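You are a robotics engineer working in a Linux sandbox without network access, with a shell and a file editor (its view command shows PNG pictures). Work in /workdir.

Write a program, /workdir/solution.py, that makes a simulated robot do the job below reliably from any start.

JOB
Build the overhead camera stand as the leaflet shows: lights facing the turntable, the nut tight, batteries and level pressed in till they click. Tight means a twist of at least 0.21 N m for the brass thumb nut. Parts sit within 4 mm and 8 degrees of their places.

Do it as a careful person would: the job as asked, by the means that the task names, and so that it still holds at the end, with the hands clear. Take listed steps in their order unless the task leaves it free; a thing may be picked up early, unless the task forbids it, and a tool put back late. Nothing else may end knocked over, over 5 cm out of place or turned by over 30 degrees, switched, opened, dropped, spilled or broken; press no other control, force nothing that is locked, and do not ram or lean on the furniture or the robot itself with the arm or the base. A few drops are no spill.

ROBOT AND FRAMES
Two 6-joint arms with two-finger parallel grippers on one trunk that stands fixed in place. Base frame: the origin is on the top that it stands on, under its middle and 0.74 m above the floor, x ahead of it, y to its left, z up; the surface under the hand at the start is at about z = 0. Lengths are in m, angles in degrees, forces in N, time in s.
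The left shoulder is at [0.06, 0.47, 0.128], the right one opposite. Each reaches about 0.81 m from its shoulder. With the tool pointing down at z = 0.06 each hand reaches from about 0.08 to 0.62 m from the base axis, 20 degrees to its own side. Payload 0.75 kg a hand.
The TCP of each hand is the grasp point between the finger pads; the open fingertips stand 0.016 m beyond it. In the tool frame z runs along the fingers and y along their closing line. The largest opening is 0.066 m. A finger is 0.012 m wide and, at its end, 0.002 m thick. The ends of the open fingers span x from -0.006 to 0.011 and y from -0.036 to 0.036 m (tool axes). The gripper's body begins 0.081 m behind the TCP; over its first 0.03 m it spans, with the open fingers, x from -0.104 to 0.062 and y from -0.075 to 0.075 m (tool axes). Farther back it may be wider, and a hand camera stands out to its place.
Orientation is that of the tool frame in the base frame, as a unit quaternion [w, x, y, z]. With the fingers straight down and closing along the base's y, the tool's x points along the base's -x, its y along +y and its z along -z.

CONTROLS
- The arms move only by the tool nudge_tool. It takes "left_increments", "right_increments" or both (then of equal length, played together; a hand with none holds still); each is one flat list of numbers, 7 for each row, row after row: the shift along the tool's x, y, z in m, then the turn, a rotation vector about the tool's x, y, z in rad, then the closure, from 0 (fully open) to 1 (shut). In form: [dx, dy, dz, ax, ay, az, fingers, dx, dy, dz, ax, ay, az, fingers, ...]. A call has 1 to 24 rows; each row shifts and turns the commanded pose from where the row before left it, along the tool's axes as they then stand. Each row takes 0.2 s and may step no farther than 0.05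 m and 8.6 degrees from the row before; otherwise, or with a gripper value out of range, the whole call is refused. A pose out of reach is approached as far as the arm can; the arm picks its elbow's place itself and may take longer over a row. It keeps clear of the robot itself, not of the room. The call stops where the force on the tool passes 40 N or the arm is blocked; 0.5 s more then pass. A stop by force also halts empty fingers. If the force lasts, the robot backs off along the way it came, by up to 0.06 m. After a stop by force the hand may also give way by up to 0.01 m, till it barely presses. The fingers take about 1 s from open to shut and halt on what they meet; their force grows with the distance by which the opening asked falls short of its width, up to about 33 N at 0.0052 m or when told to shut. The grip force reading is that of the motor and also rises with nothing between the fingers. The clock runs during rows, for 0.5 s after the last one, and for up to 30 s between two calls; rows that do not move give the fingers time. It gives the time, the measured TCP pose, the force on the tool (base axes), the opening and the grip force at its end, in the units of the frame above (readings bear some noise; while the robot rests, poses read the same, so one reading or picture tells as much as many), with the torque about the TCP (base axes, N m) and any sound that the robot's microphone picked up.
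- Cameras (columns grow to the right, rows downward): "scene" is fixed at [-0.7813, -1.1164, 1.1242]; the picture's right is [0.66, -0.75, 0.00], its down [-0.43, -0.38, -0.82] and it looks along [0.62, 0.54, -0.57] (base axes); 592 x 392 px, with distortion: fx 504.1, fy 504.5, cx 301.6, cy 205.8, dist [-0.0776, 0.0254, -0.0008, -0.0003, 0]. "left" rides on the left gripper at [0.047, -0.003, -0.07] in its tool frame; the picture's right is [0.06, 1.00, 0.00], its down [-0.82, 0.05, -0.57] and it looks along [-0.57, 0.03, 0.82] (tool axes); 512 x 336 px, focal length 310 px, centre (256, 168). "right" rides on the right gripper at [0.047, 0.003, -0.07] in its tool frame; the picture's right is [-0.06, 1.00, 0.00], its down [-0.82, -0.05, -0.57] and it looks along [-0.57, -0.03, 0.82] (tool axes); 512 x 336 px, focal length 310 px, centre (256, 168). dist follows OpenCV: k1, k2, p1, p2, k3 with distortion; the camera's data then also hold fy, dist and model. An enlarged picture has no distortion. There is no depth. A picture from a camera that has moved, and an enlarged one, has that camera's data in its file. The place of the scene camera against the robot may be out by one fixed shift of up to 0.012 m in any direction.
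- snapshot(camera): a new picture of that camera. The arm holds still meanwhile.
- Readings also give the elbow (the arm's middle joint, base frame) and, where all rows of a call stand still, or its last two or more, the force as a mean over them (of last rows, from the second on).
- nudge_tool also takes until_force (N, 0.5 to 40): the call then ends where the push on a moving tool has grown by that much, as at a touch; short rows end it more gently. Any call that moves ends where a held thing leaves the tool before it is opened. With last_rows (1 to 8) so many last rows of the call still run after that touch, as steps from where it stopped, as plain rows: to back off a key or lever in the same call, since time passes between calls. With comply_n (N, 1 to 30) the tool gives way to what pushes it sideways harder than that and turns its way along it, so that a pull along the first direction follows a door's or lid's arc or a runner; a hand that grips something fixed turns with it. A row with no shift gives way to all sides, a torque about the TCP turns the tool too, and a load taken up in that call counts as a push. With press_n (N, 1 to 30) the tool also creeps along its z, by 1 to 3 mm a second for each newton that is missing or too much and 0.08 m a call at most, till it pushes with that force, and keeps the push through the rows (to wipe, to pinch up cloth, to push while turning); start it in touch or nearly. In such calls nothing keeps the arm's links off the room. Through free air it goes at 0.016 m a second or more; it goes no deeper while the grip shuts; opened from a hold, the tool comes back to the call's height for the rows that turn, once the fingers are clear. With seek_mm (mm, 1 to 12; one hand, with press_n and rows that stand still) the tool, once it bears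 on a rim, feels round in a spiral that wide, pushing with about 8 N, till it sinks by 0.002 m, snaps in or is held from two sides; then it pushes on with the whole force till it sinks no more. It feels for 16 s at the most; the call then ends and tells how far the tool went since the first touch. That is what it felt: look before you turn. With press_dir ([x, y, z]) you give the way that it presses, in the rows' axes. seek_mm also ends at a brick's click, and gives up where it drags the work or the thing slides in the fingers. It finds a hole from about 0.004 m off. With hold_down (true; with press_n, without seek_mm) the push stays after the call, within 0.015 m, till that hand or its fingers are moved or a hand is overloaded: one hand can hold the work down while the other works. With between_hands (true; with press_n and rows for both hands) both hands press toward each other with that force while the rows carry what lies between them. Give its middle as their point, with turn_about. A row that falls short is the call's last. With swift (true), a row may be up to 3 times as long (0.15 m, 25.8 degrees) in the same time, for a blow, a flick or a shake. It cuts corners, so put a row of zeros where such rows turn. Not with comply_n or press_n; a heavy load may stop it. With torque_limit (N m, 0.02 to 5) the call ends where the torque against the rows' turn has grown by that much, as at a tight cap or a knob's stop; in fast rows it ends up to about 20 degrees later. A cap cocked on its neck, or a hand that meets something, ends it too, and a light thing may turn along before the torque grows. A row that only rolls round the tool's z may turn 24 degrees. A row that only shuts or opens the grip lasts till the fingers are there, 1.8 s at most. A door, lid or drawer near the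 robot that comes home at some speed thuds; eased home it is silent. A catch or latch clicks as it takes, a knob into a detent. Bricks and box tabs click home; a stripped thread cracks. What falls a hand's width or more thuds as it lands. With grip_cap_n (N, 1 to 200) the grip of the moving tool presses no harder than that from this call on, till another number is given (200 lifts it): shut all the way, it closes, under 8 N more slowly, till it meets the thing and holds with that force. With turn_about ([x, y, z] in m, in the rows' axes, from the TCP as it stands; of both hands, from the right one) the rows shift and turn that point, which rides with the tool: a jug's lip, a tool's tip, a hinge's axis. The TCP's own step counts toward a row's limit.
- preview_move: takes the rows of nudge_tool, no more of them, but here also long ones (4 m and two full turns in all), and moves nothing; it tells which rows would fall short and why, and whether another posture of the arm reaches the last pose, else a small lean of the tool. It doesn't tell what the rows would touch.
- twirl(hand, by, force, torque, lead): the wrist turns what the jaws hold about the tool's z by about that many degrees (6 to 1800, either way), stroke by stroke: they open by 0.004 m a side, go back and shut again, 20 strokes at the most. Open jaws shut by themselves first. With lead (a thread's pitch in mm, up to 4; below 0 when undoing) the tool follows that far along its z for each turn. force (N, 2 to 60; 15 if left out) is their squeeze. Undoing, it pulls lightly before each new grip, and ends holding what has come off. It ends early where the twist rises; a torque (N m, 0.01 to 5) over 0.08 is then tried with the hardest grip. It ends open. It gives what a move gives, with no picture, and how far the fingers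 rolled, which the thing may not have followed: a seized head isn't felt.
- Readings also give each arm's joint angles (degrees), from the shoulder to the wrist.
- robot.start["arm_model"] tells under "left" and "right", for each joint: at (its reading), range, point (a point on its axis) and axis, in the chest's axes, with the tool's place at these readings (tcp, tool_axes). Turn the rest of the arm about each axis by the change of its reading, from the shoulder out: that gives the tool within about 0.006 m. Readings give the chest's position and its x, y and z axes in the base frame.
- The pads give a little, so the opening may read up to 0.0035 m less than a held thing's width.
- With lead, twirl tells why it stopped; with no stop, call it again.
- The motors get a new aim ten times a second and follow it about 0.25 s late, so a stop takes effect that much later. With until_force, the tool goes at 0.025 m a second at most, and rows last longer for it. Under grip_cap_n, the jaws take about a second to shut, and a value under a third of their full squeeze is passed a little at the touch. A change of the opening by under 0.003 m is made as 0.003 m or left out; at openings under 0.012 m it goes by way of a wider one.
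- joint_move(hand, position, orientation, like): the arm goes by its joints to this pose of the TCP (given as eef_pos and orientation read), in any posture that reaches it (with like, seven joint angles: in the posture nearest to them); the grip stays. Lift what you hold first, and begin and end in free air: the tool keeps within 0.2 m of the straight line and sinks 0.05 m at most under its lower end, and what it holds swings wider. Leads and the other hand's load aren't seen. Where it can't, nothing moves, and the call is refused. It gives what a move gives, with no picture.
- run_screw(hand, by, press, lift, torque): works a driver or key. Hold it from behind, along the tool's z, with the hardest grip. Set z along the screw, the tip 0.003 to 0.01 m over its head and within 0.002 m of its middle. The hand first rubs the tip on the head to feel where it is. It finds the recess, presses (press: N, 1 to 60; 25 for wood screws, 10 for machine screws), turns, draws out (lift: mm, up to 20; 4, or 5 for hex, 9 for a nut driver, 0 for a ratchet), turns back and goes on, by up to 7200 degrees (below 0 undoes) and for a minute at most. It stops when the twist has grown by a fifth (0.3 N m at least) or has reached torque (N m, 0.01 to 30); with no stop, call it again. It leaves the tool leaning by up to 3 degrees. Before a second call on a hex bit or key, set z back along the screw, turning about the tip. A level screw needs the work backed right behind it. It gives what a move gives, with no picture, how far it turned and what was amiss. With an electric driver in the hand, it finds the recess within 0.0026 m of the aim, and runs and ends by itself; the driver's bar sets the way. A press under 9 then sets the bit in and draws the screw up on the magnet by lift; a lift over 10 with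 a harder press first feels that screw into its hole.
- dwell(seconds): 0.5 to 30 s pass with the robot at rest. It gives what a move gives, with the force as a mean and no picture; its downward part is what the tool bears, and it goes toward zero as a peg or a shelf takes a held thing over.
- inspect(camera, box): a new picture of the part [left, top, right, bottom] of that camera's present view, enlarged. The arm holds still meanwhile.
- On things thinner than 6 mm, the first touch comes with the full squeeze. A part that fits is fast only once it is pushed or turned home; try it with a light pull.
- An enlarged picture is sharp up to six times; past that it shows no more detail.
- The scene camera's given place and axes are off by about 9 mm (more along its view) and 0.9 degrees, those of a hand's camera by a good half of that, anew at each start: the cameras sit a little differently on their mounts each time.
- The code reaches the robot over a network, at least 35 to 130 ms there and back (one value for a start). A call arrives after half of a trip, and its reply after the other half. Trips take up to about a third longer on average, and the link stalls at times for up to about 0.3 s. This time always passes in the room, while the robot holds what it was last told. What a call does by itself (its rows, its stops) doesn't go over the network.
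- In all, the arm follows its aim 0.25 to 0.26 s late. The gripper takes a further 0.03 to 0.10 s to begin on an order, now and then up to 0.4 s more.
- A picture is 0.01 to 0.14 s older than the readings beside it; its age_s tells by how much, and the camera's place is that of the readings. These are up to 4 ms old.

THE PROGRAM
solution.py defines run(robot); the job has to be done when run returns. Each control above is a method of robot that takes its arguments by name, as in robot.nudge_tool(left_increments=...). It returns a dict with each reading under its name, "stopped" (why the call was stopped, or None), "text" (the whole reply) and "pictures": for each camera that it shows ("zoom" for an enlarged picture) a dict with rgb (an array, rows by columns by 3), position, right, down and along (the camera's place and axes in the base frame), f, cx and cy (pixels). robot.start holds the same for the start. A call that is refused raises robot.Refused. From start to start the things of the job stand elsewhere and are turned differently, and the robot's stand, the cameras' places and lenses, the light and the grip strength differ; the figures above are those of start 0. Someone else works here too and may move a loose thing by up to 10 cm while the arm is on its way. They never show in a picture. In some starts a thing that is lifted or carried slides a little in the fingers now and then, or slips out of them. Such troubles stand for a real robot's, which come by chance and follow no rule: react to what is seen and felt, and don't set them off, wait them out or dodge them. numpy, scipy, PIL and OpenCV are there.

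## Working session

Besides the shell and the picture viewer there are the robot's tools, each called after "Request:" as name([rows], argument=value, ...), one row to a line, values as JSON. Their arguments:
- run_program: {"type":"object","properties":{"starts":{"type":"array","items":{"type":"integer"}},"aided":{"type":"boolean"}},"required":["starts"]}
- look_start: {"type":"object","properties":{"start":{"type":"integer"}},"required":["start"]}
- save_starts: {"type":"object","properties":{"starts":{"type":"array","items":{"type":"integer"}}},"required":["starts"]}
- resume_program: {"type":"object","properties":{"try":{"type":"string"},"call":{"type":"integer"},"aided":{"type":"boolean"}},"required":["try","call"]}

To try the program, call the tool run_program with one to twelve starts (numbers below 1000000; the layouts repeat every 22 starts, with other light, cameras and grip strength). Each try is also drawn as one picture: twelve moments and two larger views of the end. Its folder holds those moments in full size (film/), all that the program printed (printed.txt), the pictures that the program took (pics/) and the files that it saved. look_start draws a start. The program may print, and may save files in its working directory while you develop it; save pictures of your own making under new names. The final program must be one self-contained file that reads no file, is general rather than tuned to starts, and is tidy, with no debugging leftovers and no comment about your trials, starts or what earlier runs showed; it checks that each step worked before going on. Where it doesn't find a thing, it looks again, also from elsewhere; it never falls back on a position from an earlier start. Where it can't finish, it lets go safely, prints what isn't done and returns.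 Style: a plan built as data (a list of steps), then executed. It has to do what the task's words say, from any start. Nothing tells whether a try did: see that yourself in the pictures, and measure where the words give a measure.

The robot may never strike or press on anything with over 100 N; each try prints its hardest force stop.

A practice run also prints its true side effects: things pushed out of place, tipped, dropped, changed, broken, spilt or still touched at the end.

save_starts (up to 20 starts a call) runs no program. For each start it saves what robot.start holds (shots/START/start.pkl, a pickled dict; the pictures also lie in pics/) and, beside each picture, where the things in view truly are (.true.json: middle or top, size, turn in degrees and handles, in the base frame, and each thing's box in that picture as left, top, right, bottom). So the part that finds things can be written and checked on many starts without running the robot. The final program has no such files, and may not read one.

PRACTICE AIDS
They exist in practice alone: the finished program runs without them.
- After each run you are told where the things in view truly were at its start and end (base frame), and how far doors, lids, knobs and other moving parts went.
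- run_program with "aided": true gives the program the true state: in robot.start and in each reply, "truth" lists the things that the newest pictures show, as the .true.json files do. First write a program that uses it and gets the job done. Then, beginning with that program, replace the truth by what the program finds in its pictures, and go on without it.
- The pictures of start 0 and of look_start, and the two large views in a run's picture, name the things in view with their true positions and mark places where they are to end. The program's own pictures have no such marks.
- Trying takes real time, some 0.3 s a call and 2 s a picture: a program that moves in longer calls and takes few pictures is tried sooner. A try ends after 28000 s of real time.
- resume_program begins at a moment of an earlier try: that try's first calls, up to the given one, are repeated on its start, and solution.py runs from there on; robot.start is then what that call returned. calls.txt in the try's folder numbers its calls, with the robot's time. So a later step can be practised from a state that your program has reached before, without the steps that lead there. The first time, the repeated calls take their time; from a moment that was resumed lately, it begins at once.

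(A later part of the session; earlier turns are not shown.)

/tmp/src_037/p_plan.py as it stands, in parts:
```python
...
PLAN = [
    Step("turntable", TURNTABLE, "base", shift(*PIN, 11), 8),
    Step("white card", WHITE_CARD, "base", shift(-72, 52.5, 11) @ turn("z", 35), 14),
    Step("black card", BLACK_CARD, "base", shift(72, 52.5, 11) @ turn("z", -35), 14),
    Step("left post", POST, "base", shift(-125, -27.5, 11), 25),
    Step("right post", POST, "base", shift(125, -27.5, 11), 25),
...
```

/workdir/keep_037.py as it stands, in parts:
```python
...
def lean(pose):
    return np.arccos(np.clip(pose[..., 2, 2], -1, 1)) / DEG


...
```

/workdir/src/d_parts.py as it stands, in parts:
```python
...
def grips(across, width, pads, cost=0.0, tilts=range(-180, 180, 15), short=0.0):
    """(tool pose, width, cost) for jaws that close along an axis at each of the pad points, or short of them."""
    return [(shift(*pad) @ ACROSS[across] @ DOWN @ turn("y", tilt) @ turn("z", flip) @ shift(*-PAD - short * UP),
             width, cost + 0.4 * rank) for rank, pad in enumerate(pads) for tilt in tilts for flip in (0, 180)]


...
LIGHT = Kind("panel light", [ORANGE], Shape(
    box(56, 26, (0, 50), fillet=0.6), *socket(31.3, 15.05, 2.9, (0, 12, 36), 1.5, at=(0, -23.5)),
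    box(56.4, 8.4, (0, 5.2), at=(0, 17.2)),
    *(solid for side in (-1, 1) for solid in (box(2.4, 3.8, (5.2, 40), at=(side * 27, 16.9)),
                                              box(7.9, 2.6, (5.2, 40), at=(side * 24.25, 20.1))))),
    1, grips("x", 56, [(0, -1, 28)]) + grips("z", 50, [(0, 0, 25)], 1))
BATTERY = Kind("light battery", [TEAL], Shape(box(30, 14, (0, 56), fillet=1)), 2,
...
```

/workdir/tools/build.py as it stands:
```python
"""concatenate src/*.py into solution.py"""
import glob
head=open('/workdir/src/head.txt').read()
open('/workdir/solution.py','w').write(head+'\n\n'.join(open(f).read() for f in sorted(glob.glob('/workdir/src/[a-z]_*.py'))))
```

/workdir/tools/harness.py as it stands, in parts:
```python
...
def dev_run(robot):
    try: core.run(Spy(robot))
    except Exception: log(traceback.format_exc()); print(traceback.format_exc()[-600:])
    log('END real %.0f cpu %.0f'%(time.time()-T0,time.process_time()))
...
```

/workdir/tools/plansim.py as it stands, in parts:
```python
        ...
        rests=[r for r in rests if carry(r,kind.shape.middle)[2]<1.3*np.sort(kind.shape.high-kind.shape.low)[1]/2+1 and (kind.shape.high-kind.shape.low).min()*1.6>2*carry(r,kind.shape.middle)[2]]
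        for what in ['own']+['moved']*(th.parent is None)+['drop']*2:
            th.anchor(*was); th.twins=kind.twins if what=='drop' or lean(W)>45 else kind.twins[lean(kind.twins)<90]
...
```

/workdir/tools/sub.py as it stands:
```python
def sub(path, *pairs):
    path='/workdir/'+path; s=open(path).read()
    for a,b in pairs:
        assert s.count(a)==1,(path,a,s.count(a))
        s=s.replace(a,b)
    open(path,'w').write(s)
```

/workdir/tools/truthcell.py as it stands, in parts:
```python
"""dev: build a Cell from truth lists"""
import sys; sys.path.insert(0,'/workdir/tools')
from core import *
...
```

Request:
resume_program(try="039_start15", call=438, aided=true)

```text
start 15: the program ran to its end; ended at 971 s after 72 calls; force stops 0; side effects: none; picture: runs/041_start15/film.png
truly, at the start (base frame, m): stand base middle [0.267, 0.122, 0.031], turned 4.0 degrees; turntable middle [0.289, -0.128, 0.014], turned 73.0 degrees; camera column middle [0.361, 0.495, 0.1], turned -74.0 degrees; camera arm middle [0.42, 0.304, 0.009], turned -109.0 degrees; small camera middle [0.124, -0.124, 0.025], turned 161.0 degrees; light post middle [0.308, 0.48, 0.046], turned -74.0 degrees; panel light middle [0.208, 0.541, 0.025], turned -126.0 degrees; daylight diffuser middle [0.198, -0.308, 0.038], turned -110.0 degrees; light post middle [0.413, 0.51, 0.046], turned -74.0 degrees; panel light middle [0.231, 0.293, 0.025], turned 49.0 degrees; daylight diffuser middle [0.239, -0.323, 0.038], turned -110.0 degrees; black bounce card middle [0.322, -0.353, 0.049], turned -110.0 degrees; brass thumb nut middle [0.189, -0.032, 0.008], turned 4.0 degrees; bubble level middle [0.462, -0.395, 0.008], turned 113.0 degrees; light battery middle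 [0.427, -0.048, 0.007], turned -7.0 degrees; light battery middle [0.406, 0.631, 0.007], turned 145.0 degrees
truly, at the end (base frame, m): stand base middle [0.267, 0.122, 0.031], turned 4.0 degrees; turntable middle [0.268, 0.095, 0.025], turned -103.0 degrees; camera column middle [0.361, 0.495, 0.1], turned -74.0 degrees; camera arm middle [0.42, 0.304, 0.009], turned -109.0 degrees; small camera middle [0.124, -0.124, 0.025], turned 161.0 degrees; light post middle [0.144, 0.086, 0.051], turned -86.0 degrees; panel light middle [0.4, 0.103, 0.1], turned -86.0 degrees; light post middle [0.394, 0.102, 0.051], turned 94.0 degrees; panel light middle [0.138, 0.086, 0.1], turned 93.0 degrees; white bounce card middle [0.192, 0.17, 0.054], turned 39.0 degrees; black bounce card middle [0.337, 0.182, 0.053], turned -31.0 degrees; brass thumb nut middle [0.189, -0.032, 0.008], turned 4.0 degrees; bubble level middle [0.462, -0.395, 0.008], turned 113.0 degrees; light battery middle [0.427, -0.048, 0.007], turned -7.0 degrees; light battery middle [0.406, 0.631, 0.007], turned 145.0 degrees; post block middle [0.361, 0.495, 0.015], turned 16.0 degrees
[]
```

Request:
resume_program(try="039_start16", call=335, aided=true)

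```text
start 16: the program ran to its end; ended at 957 s after 119 calls; force stops 0; side effects: none; picture: runs/042_start16/film.png
truly, at the start (base frame, m): stand base middle [0.281, 0.116, 0.031], turned -94.0 degrees; turntable middle [0.101, -0.146, 0.014], turned 85.0 degrees; camera column middle [0.364, 0.57, 0.1], turned -57.0 degrees; camera arm middle [0.268, 0.354, 0.009], turned -87.0 degrees; small camera middle [0.349, -0.112, 0.025], turned 173.0 degrees; light post middle [0.318, 0.539, 0.046], turned -57.0 degrees; panel light middle [0.225, 0.487, 0.025], turned 140.0 degrees; daylight diffuser middle [0.231, -0.244, 0.038], turned -92.0 degrees; light post middle [0.41, 0.6, 0.046], turned -57.0 degrees; panel light middle [0.104, 0.329, 0.025], turned 80.0 degrees; daylight diffuser middle [0.275, -0.246, 0.038], turned -92.0 degrees; white bounce card middle [0.319, -0.248, 0.049], turned -92.0 degrees; black bounce card middle [0.363, -0.249, 0.049], turned -92.0 degrees; brass thumb nut middle [0.092, -0.288, 0.008], turned 87.0 degrees; bubble level middle [0.113, 0.225, 0.008], turned -124.0 degrees; light battery middle [0.057, 0.607, 0.007], turned -123.0 degrees
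truly, at the end (base frame, m): stand base middle [0.281, 0.116, 0.031], turned -94.0 degrees; turntable middle [0.254, 0.118, 0.025], turned -23.0 degrees; camera column middle [0.363, 0.569, 0.1], turned -57.0 degrees; camera arm middle [0.268, 0.354, 0.009], turned -87.0 degrees; small camera middle [0.349, -0.112, 0.025], turned 173.0 degrees; light post middle [0.244, -0.007, 0.051], turned -94.0 degrees; panel light middle [0.262, 0.249, 0.1], turned -2.0 degrees; daylight diffuser middle [0.231, -0.244, 0.038], turned -92.0 degrees; light post middle [0.262, 0.242, 0.051], turned -94.0 degrees; panel light middle [0.244, -0.014, 0.1], turned 179.0 degrees; daylight diffuser middle [0.275, -0.246, 0.038], turned -92.0 degrees; white bounce card middle [0.338, 0.184, 0.054], turned 121.0 degrees; black bounce card middle [0.326, 0.043, 0.053], turned -129.0 degrees; brass thumb nut middle [0.092, -0.288, 0.008], turned 87.0 degrees; light battery middle [0.057, 0.607, 0.007], turned -123.0 degrees; light battery middle [0.423, 0.403, 0.007], turned 105.0 degrees
Trouble: no way to take the panel light to its place
Trouble: the left arm was stopped (out of reach)
Trouble: no way to take the panel light to its place
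[]
```

```bash
cd /workdir; cp /tmp/solution_037.py solution.py; for r in 041_start15 042_start16; do echo == $r; grep -E "TROUBLE|   ! .*(reach|stopped)|^  take |SHOVE|FOUND|BUILT" runs/$r/log.txt | cut -c1-220; done
```

```text
== 041_start15
  take panel light left to table tilt 30 pad [ 0. -1. 28.] call 438
  take panel light left to seat tilt 0 pad [ 0. -1. 28.] call 458
  BUILT right light [ 0.1 -0.3  0.2 -0.5 -0.3  0.4] true [-0.5  0.8 -0.8] tilt 0 yaw -86.0
== 042_start16
  take panel light left to seat tilt 15 pad [ 0. -1. 28.] call 335
  BUILT left light [ 0.2 -0.5  0.5 -0.5 -0.3 -0. ] true [ 5.6 -1.1  0.1] tilt 0 yaw -2.0
  TROUBLE no way to take the panel light to its place < work carry_out put_in bring best chain
   ! 378 nudge_tool None left hand out of reach, approached as far as the arm can: row 17 (row 17: the arm would meet the robot's body; short by 0.004 m and 2.0 degrees)|left joints allow a turn about the tool's z of: [1
  TROUBLE the left arm was stopped (out of reach) < work mend shove travel travel_alone move
  TROUBLE no way to take the panel light to its place < work carry_out put_in bring best chain
  SHOVE panel light [ 98. 330.  25.] -> [ 25. 279.  25.] calls 379 388
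  FOUND [ 47. 321.  25.] lean 0 true [ 5.2 -0.8 -0. ] tilt 0 yaw 54.0 call 401
  take panel light left to seat tilt 30 pad [ 0. -1. 28.] call 401
  BUILT right light [-0.1 -0.2  0.   0.  -0.1  0.5] true [ 5.3 -0.7  0.7] tilt 0 yaw 179.0
```

```bash
cd /workdir; cat > /tmp/e3.py <<'EOF'
import sys; sys.path.insert(0,'/workdir/tools')
from sub import sub
sub('src/d_parts.py',('''    1, grips("x", 56, [(0, -1, 28)]) + grips("z", 50, [(0, 0, 25)], 1))''','''    1, grips("x", 56, [(0, -1, 28)]) + grips("z", 50, [(0, 0, 25)], 1) + grips("y", 26, [(0, 0, 45)], 3.5))'''))
EOF
python3 /tmp/e3.py; cat > /tmp/g.py <<'EOF'
import sys; sys.path.insert(0,'/workdir/tools')
from truthcell import *
k=LIGHT; s=k.widths==26
print(len(k.grips),[(round(float(180-lean(g))),round(float(c),2)) for g,c in zip(k.grips[s],k.grip_costs[s])])
EOF
OMP_NUM_THREADS=1 python3 /tmp/g.py; ls start0/pics; ls /workdir/*.png /workdir/*.jpg 2>/dev/null | head -20
```

```text
114 [(60, 3.74), (60, 3.78), (45, 3.75), (45, 3.74), (30, 3.73), (30, 3.73), (15, 3.68), (15, 3.68), (0, 3.61), (0, 3.61), (15, 3.68), (15, 3.68), (30, 3.73), (30, 3.73), (45, 3.74), (45, 3.75), (60, 3.78), (60, 3.74)]
000_left.json
000_left.png
000_right.json
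000_right.png
000_scene.json
000_scene.png
```

```bash
cd /workdir && cat > solution.py <<'EOF'
import os; os.environ['OMP_NUM_THREADS']=os.environ['OPENBLAS_NUM_THREADS']='1'
import sys; sys.path.insert(0,'/workdir/tools')
import harness, core
def run(robot):
    core.PLAN=core.PLAN[3:7]
    core.LIGHT.grip_costs=core.LIGHT.grip_costs+8*(core.LIGHT.widths!=26)-3.5*(core.LIGHT.widths==26)
    harness.dev_run(robot)
EOF
```

```text
(no output)
```

Request:
run_program(starts=[56,57,58,61,62,64], aided=true)

```text
start 56: the program ran to its end; ended at 603 s after 291 calls; force stops 0; side effects: none; picture: runs/043_start56/film.png
truly, at the start (base frame, m): stand base middle [0.308, -0.018, 0.031], turned -93.0 degrees; turntable middle [0.277, -0.264, 0.014], turned 118.0 degrees; camera column middle [0.44, 0.426, 0.1], turned -120.0 degrees; camera arm middle [0.301, 0.192, 0.009], turned -91.0 degrees; small camera middle [0.525, -0.345, 0.025], turned -64.0 degrees; light post middle [0.393, 0.454, 0.046], turned -120.0 degrees; panel light middle [0.277, 0.328, 0.025], turned 36.0 degrees; daylight diffuser middle [0.241, -0.397, 0.038], turned -125.0 degrees; light post middle [0.488, 0.398, 0.046], turned -120.0 degrees; panel light middle [0.062, 0.279, 0.025], turned 156.0 degrees; daylight diffuser middle [0.278, -0.422, 0.038], turned -125.0 degrees; black bounce card middle [0.35, -0.472, 0.049], turned -125.0 degrees; brass thumb nut middle [0.548, -0.207, 0.008], turned -131.0 degrees; light battery middle [0.358, 0.272, 0.007], turned -172.0 degrees; light battery middle [0.092, -0.032, 0.007], turned 105.0 degrees; post block middle [0.44, 0.426, 0.015], turned -30.0 degrees
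truly, at the end (base frame, m): stand base middle [0.308, -0.018, 0.031], turned -93.0 degrees; turntable middle [0.277, -0.264, 0.014], turned 118.0 degrees; camera arm middle [0.301, 0.192, 0.009], turned -91.0 degrees; small camera middle [0.525, -0.345, 0.025], turned -64.0 degrees; light post middle [0.286, 0.108, 0.051], turned -93.0 degrees; panel light middle [0.286, 0.114, 0.1], turned -2.0 degrees; daylight diffuser middle [0.241, -0.397, 0.038], turned -125.0 degrees; light post middle [0.275, -0.142, 0.051], turned 86.0 degrees; panel light middle [0.274, -0.148, 0.1], turned 175.0 degrees; daylight diffuser middle [0.278, -0.422, 0.038], turned -125.0 degrees; white bounce card middle [0.314, -0.447, 0.049], turned -125.0 degrees; black bounce card middle [0.35, -0.472, 0.049], turned -125.0 degrees; brass thumb nut middle [0.548, -0.207, 0.008], turned -131.0 degrees; bubble level middle [0.127, -0.171, 0.008], turned -99.0 degrees; light battery middle [0.358, 0.272, 0.007], turned -172.0 degrees; light battery middle [0.092, -0.032, 0.007], turned 105.0 degrees
The camera stand is built.

start 57: the program ran to its end; ended at 704 s after 354 calls; force stops 0; side effects: none; picture: runs/043_start57/film.png
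truly, at the start (base frame, m): stand base middle [0.386, -0.095, 0.031], turned -88.0 degrees; turntable middle [0.047, -0.215, 0.014], turned -153.0 degrees; camera column middle [0.347, 0.277, 0.1], turned -84.0 degrees; camera arm middle [0.564, 0.208, 0.009], turned 148.0 degrees; small camera middle [0.463, -0.302, 0.025], turned -90.0 degrees; light post middle [0.292, 0.271, 0.046], turned -84.0 degrees; panel light middle [0.173, 0.334, 0.025], turned -42.0 degrees; daylight diffuser middle [0.276, -0.332, 0.038], turned -126.0 degrees; light post middle [0.402, 0.283, 0.046], turned -84.0 degrees; panel light middle [0.367, 0.183, 0.025], turned 124.0 degrees; daylight diffuser middle [0.311, -0.359, 0.038], turned -126.0 degrees; white bounce card middle [0.347, -0.385, 0.049], turned -126.0 degrees; black bounce card middle [0.382, -0.411, 0.049], turned -126.0 degrees; brass thumb nut middle [0.508, -0.492, 0.008], turned -3.0 degrees; bubble level middle [0.363, -0.578, 0.008], turned -132.0 degrees; light battery middle [0.464, 0.388, 0.007], turned -171.0 degrees
truly, at the end (base frame, m): stand base middle [0.386, -0.095, 0.031], turned -88.0 degrees; turntable middle [0.047, -0.215, 0.014], turned -153.0 degrees; camera column middle [0.347, 0.278, 0.1], turned -84.0 degrees; camera arm middle [0.564, 0.208, 0.009], turned 148.0 degrees; small camera middle [0.463, -0.302, 0.025], turned -90.0 degrees; light post middle [0.362, -0.221, 0.051], turned -179.0 degrees; panel light middle [0.355, 0.036, 0.1], turned 4.0 degrees; daylight diffuser middle [0.276, -0.332, 0.038], turned -126.0 degrees; panel light middle [0.362, -0.227, 0.1], turned 179.0 degrees; daylight diffuser middle [0.311, -0.359, 0.038], turned -126.0 degrees; white bounce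 card middle [0.347, -0.385, 0.049], turned -126.0 degrees; black bounce card middle [0.382, -0.411, 0.049], turned -126.0 degrees; brass thumb nut middle [0.508, -0.492, 0.008], turned -3.0 degrees; bubble level middle [0.363, -0.578, 0.008], turned -132.0 degrees; light battery middle [0.464, 0.388, 0.007], turned -171.0 degrees; light battery middle [0.223, 0.043, 0.007], turned -90.0 degrees
The camera stand is built.

start 58: the program ran to its end; ended at 497 s after 243 calls; force stops 0; side effects: none; picture: runs/043_start58/film.png
truly, at the start (base frame, m): stand base middle [0.302, -0.01, 0.031], turned -93.0 degrees; turntable middle [0.253, -0.248, 0.014], turned 5.0 degrees; camera column middle [0.328, 0.427, 0.1], turned -96.0 degrees; camera arm middle [0.298, 0.195, 0.009], turned -90.0 degrees; small camera middle [0.474, -0.108, 0.025], turned 78.0 degrees; light post middle [0.274, 0.433, 0.046], turned -96.0 degrees; panel light middle [0.468, 0.072, 0.025], turned -80.0 degrees; daylight diffuser middle [0.372, -0.309, 0.038], turned -116.0 degrees; light post middle [0.383, 0.421, 0.046], turned -96.0 degrees; panel light middle [0.425, 0.248, 0.025], turned -70.0 degrees; daylight diffuser middle [0.411, -0.329, 0.038], turned -116.0 degrees; white bounce card middle [0.451, -0.348, 0.049], turned -116.0 degrees; black bounce card middle [0.49, -0.368, 0.049], turned -116.0 degrees; brass thumb nut middle [0.243, -0.403, 0.008], turned -180.0 degrees; bubble level middle [0.462, -0.237, 0.008], turned -73.0 degrees; light battery middle [0.11, 0.279, 0.007], turned -29.0 degrees
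truly, at the end (base frame, m): stand base middle [0.302, -0.01, 0.031], turned -93.0 degrees; turntable middle [0.253, -0.248, 0.014], turned 5.0 degrees; camera column middle [0.328, 0.427, 0.1], turned -96.0 degrees; camera arm middle [0.298, 0.195, 0.009], turned -90.0 degrees; small camera middle [0.474, -0.108, 0.025], turned 78.0 degrees; panel light middle [0.268, -0.14, 0.1], turned 177.0 degrees; daylight diffuser middle [0.372, -0.309, 0.038], turned -116.0 degrees; light post middle [0.268, -0.133, 0.051], turned -3.0 degrees; panel light middle [0.282, 0.123, 0.1], turned -4.0 degrees; daylight diffuser middle [0.411, -0.329, 0.038], turned -116.0 degrees; white bounce card middle [0.451, -0.348, 0.049], turned -116.0 degrees; black bounce card middle [0.49, -0.368, 0.049], turned -116.0 degrees; brass thumb nut middle [0.243, -0.403, 0.008], turned -180.0 degrees; bubble level middle [0.462, -0.237, 0.008], turned -73.0 degrees; light battery middle [0.11, 0.279, 0.007], turned -29.0 degrees; light battery middle [0.309, 0.311, 0.007], turned 159.0 degrees
The camera stand is built.

start 61: the program ran to its end; ended at 549 s after 273 calls; force stops 0; side effects: none; picture: runs/043_start61/film.png
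truly, at the start (base frame, m): stand base middle [0.318, 0.08, 0.031], turned -90.0 degrees; turntable middle [0.244, -0.158, 0.014], turned 16.0 degrees; camera column middle [0.264, 0.541, 0.1], turned -79.0 degrees; camera arm middle [0.24, 0.336, 0.009], turned -94.0 degrees; small camera middle [0.415, -0.17, 0.025], turned 91.0 degrees; light post middle [0.21, 0.53, 0.046], turned -79.0 degrees; panel light middle [0.517, 0.375, 0.025], turned 107.0 degrees; daylight diffuser middle [0.244, -0.295, 0.038], turned -96.0 degrees; light post middle [0.318, 0.552, 0.046], turned -79.0 degrees; panel light middle [0.384, 0.282, 0.025], turned -165.0 degrees; daylight diffuser middle [0.288, -0.299, 0.038], turned -96.0 degrees; white bounce card middle [0.332, -0.304, 0.049], turned -96.0 degrees; black bounce card middle [0.376, -0.309, 0.049], turned -96.0 degrees; brass thumb nut middle [0.401, -0.425, 0.008], turned -107.0 degrees; bubble level middle [0.096, -0.193, 0.008], turned -25.0 degrees; light battery middle [0.281, 0.423, 0.007], turned -66.0 degrees
truly, at the end (base frame, m): stand base middle [0.317, 0.08, 0.031], turned -90.0 degrees; turntable middle [0.244, -0.158, 0.014], turned 16.0 degrees; camera column middle [0.264, 0.541, 0.1], turned -79.0 degrees; camera arm middle [0.24, 0.336, 0.009], turned -94.0 degrees; small camera middle [0.415, -0.17, 0.025], turned 91.0 degrees; light post middle [0.29, -0.045, 0.051], turned -89.0 degrees; panel light middle [0.29, 0.212, 0.1], turned 2.0 degrees; light post middle [0.29, 0.205, 0.051], turned -90.0 degrees; panel light middle [0.29, -0.051, 0.1], turned -178.0 degrees; white bounce card middle [0.332, -0.304, 0.049], turned -96.0 degrees; black bounce card middle [0.376, -0.309, 0.049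], turned -96.0 degrees; brass thumb nut middle [0.401, -0.425, 0.008], turned -107.0 degrees; bubble level middle [0.096, -0.193, 0.008], turned -25.0 degrees; light battery middle [0.281, 0.423, 0.007], turned -66.0 degrees; light battery middle [0.174, 0.202, 0.007], turned 8.0 degrees; card block middle [0.31, -0.302, 0.014], turned -96.0 degrees
The camera stand is built.

start 62: the program ran to its end; ended at 552 s after 278 calls; force stops 0; side effects: none; picture: runs/043_start62/film.png
truly, at the start (base frame, m): stand base middle [0.303, -0.113, 0.031], turned -86.0 degrees; turntable middle [0.233, -0.375, 0.014], turned -63.0 degrees; camera column middle [0.322, 0.247, 0.1], turned -92.0 degrees; camera arm middle [0.468, -0.036, 0.009], turned 2.0 degrees; small camera middle [0.39, -0.423, 0.025], turned 133.0 degrees; light post middle [0.267, 0.249, 0.046], turned -92.0 degrees; panel light middle [0.131, 0.208, 0.025], turned 129.0 degrees; daylight diffuser middle [0.203, -0.526, 0.038], turned -102.0 degrees; light post middle [0.377, 0.245, 0.046], turned -92.0 degrees; panel light middle [0.506, 0.133, 0.025], turned 133.0 degrees; daylight diffuser middle [0.246, -0.535, 0.038], turned -102.0 degrees; white bounce card middle [0.289, -0.544, 0.049], turned -102.0 degrees; black bounce card middle [0.332, -0.553, 0.049], turned -102.0 degrees; brass thumb nut middle [0.52, -0.48, 0.008], turned 45.0 degrees; bubble level middle [0.064, -0.172, 0.008], turned -104.0 degrees; light battery middle [0.51, 0.266, 0.007], turned -160.0 degrees
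truly, at the end (base frame, m): stand base middle [0.303, -0.113, 0.031], turned -86.0 degrees; turntable middle [0.233, -0.375, 0.014], turned -63.0 degrees; camera column middle [0.322, 0.247, 0.1], turned -92.0 degrees; camera arm middle [0.468, -0.036, 0.009], turned 2.0 degrees; small camera middle [0.39, -0.423, 0.025], turned 133.0 degrees; panel light middle [0.266, 0.016, 0.1], turned 7.0 degrees; daylight diffuser middle [0.203, -0.526, 0.038], turned -102.0 degrees; light post middle [0.284, -0.24, 0.051], turned -88.0 degrees; panel light middle [0.285, -0.246, 0.1], turned -179.0 degrees; daylight diffuser middle [0.246, -0.535, 0.038], turned -102.0 degrees; white bounce card middle [0.289, -0.544, 0.049], turned -102.0 degrees; black bounce card middle [0.332, -0.553, 0.049], turned -102.0 degrees; brass thumb nut middle [0.52, -0.48, 0.008], turned 45.0 degrees; bubble level middle [0.064, -0.172, 0.008], turned -104.0 degrees; light battery middle [0.51, 0.266, 0.007], turned -160.0 degrees; light battery middle [0.302, 0.358, 0.007], turned -154.0 degrees
The camera stand is built.

start 64: the program ran to its end; ended at 733 s after 318 calls; force stops 0; side effects: none; picture: runs/043_start64/film.png
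truly, at the start (base frame, m): stand base middle [0.284, 0.002, 0.031], turned 2.0 degrees; turntable middle [0.184, -0.195, 0.014], turned -101.0 degrees; camera column middle [0.34, 0.488, 0.1], turned -71.0 degrees; camera arm middle [0.252, 0.237, 0.009], turned -63.0 degrees; small camera middle [0.026, -0.156, 0.025], turned 34.0 degrees; light post middle [0.288, 0.47, 0.046], turned -71.0 degrees; panel light middle [0.078, 0.121, 0.025], turned 29.0 degrees; daylight diffuser middle [0.224, -0.376, 0.038], turned -87.0 degrees; light post middle [0.392, 0.506, 0.046], turned -71.0 degrees; panel light middle [0.395, 0.213, 0.025], turned -168.0 degrees; daylight diffuser middle [0.268, -0.374, 0.038], turned -87.0 degrees; white bounce card middle [0.312, -0.371, 0.049], turned -87.0 degrees; black bounce card middle [0.356, -0.369, 0.049], turned -87.0 degrees; brass thumb nut middle [0.402, -0.188, 0.008], turned 26.0 degrees; bubble level middle [0.069, -0.095, 0.008], turned 33.0 degrees; light battery middle [0.264, 0.364, 0.007], turned -110.0 degrees
truly, at the end (base frame, m): stand base middle [0.284, 0.002, 0.031], turned 2.0 degrees; turntable middle [0.184, -0.195, 0.014], turned -101.0 degrees; camera column middle [0.34, 0.488, 0.1], turned -71.0 degrees; camera arm middle [0.252, 0.237, 0.009], turned -63.0 degrees; small camera middle [0.026, -0.156, 0.025], turned 34.0 degrees; panel light middle [0.153, -0.029, 0.1], turned 92.0 degrees; daylight diffuser middle [0.224, -0.376, 0.038], turned -87.0 degrees; light post middle [0.41, -0.022, 0.051], turned 2.0 degrees; panel light middle [0.416, -0.023, 0.1], turned -89.0 degrees; daylight diffuser middle [0.268, -0.374, 0.038], turned -87.0 degrees; white bounce card middle [0.312,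 -0.371, 0.049], turned -87.0 degrees; black bounce card middle [0.356, -0.369, 0.049], turned -87.0 degrees; brass thumb nut middle [0.402, -0.188, 0.008], turned 26.0 degrees; bubble level middle [0.069, -0.095, 0.008], turned 33.0 degrees; light battery middle [0.264, 0.364, 0.007], turned -110.0 degrees; light battery middle [0.15, 0.336, 0.007], turned -90.0 degrees
Trouble: the left arm was stopped (stopped in row 5 (left hand): the held thing left the tool; the commanded pose is now the measured one)
Trouble: the left arm was stopped (stopped in row 7 (left hand): the held thing left the tool; the commanded pose is now the measured one)
The camera stand is built.
```

```bash
cd /workdir && cp /tmp/solution_037.py solution.py; for k in 56 57 58 61 62 64; do echo == $k; grep -E "TROUBLE|^  take .*(panel)|FOUND" runs/043_start$k/log.txt | cut -c1-110; grep "TRUE" runs/043_start$k/log.txt | tail -1; done; export OMP_NUM_THREADS=1; sed -i "s/for what in \['own'\]+\['moved'\]\*(th.parent is None)+\['drop'\]\*2:/for what in ['own']+['moved']*2*(th.parent is None)+['drop']*int(os.environ.get('DROPS',2)):/" tools/plansim.py; (DROPS=0 python3 tools/plansim.py 0 11 > /tmp/ps0.txt 2>&1 &); DROPS=0 timeout 560 python3 tools/plansim.py 11 22 > /tmp/ps1.txt 2>&1; cat /tmp/ps0.txt /tmp/ps1.txt
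```

```text
== 56
  take panel light left to seat tilt 0 pad [ 0.  0. 45.] call 175
  take panel light left to table tilt 0 pad [ 0.  0. 45.] call 222
  take panel light right to seat tilt 0 pad [ 0.  0. 45.] call 247
  TRUE lpost 0,-1,0/0 rpost 1,1,0/0 lligh 1,-1,0/0 rligh 0,0,0/0
== 57
  take panel light left to table tilt 15 pad [ 0.  0. 45.] call 205
  take panel light left to seat tilt 15 pad [ 0.  0. 45.] call 230
  take panel light left to table tilt 0 pad [ 0.  0. 45.] call 288
  take panel light right to seat tilt 0 pad [ 0.  0. 45.] call 310
  TRUE lpost -0,1,0/0 rpost 0,-1,0/0 lligh -1,1,0/0 rligh -0,-1,0/0
== 58
  take panel light left to seat tilt 0 pad [ 0.  0. 45.] call 158
  take panel light right to seat tilt 45 pad [ 0.  0. 45.] call 199
  TRUE lpost -1,1,0/0 rpost -0,-0,0/0 lligh -1,1,0/0 rligh 0,0,0/0
== 61
  take panel light left to seat tilt 15 pad [ 0.  0. 45.] call 160
  take panel light left to seat tilt 15 pad [ 0.  0. 45.] call 218
  TRUE lpost 0,0,0/0 rpost 0,0,0/0 rligh -0,0,0/0
== 62
  take panel light left to seat tilt 0 pad [ 0.  0. 45.] call 152
  take panel light left to table tilt 15 pad [ 0.  0. 45.] call 202
  take panel light right to seat tilt 0 pad [ 0.  0. 45.] call 228
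  TRUE lpost -0,0,0/0 rpost 0,-0,0/0 lligh -0,-0,0/0 rligh 0,0,0/0
== 64
  take panel light left to seat tilt 0 pad [ 0.  0. 45.] call 154
  TROUBLE the left arm was stopped (stopped in row 5 (left hand): the held thing left the tool; the commanded 
  FOUND [113.  98.  29.] lean 86 true [0.4 0.6 0. ] tilt 86 yaw 72.0 call 186
  take panel light left to air tilt 11 pad [ 0. -1. 28.] call 186
  take panel light right to seat tilt 45 pad [ 0.  0. 45.] call 200
  take panel light left to seat tilt 30 pad [ 0.  0. 45.] call 242
  TROUBLE the left arm was stopped (stopped in row 7 (left hand): the held thing left the tool; the commanded 
  FOUND [395. 212.  25.] lean 0 true [ 0.4 -1.4  0. ] tilt 0 yaw -168.0 call 270
  take panel light left to seat tilt 30 pad [ 0.  0. 45.] call 270
  TRUE lpost -0,1,0/0 rpost 0,-1,0/0 lligh -1,1,0/0 rligh -0,-2,0/0
8 arm moved [181. 374.   9.] lean 0 first 0 shove 60 5s
20 level moved [110. -26.   8.] lean 0 first 0 NO SHOVE 6s
20 level moved [86. -6.  8.] lean 0 first 0 NO SHOVE 6s
Counter({'moved': 198, 'own': 176, 'moved NO': 2})
```

```bash
cd /workdir && sleep 100; cat /tmp/ps0.txt; pkill -f plansim; python3 tools/build.py && python3 -m py_compile solution.py && (python3 -m pyflakes solution.py 2>/dev/null | head); awk 'length>120{print FILENAME": "FNR}' solution.py; grep -n "open(\|pickle\|truth" solution.py | head -5; rm -rf /tmp/src_044; cp -r src /tmp/src_044; cp solution.py keep_044.py; diff <(cat keep_037.py) solution.py | grep -c '^[<>]'
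```

```text
8 arm moved [181. 374.   9.] lean 0 first 0 shove 60 5s
Counter({'moved': 198, 'own': 176, 'moved shove': 1})
1411:def in_the_open(cell, points):
1428:    heat = cv2.GaussianBlur(heat / np.sqrt(count) * in_the_open(cell, points), (0, 0),
1594:        possible = thing.kind is LEAFLET or in_the_open(self.cell, thing.middle())
1654:    hope = in_the_open(cell, points) / (1 + (np.linalg.norm((points - centre)[..., :2], axis=-1) / width) ** 4)
2541:        free = (np.minimum.accumulate(room) > min(room[0], 0) - 3) & in_the_open(cell, carry(poses, thing.shape.middle))
46
```

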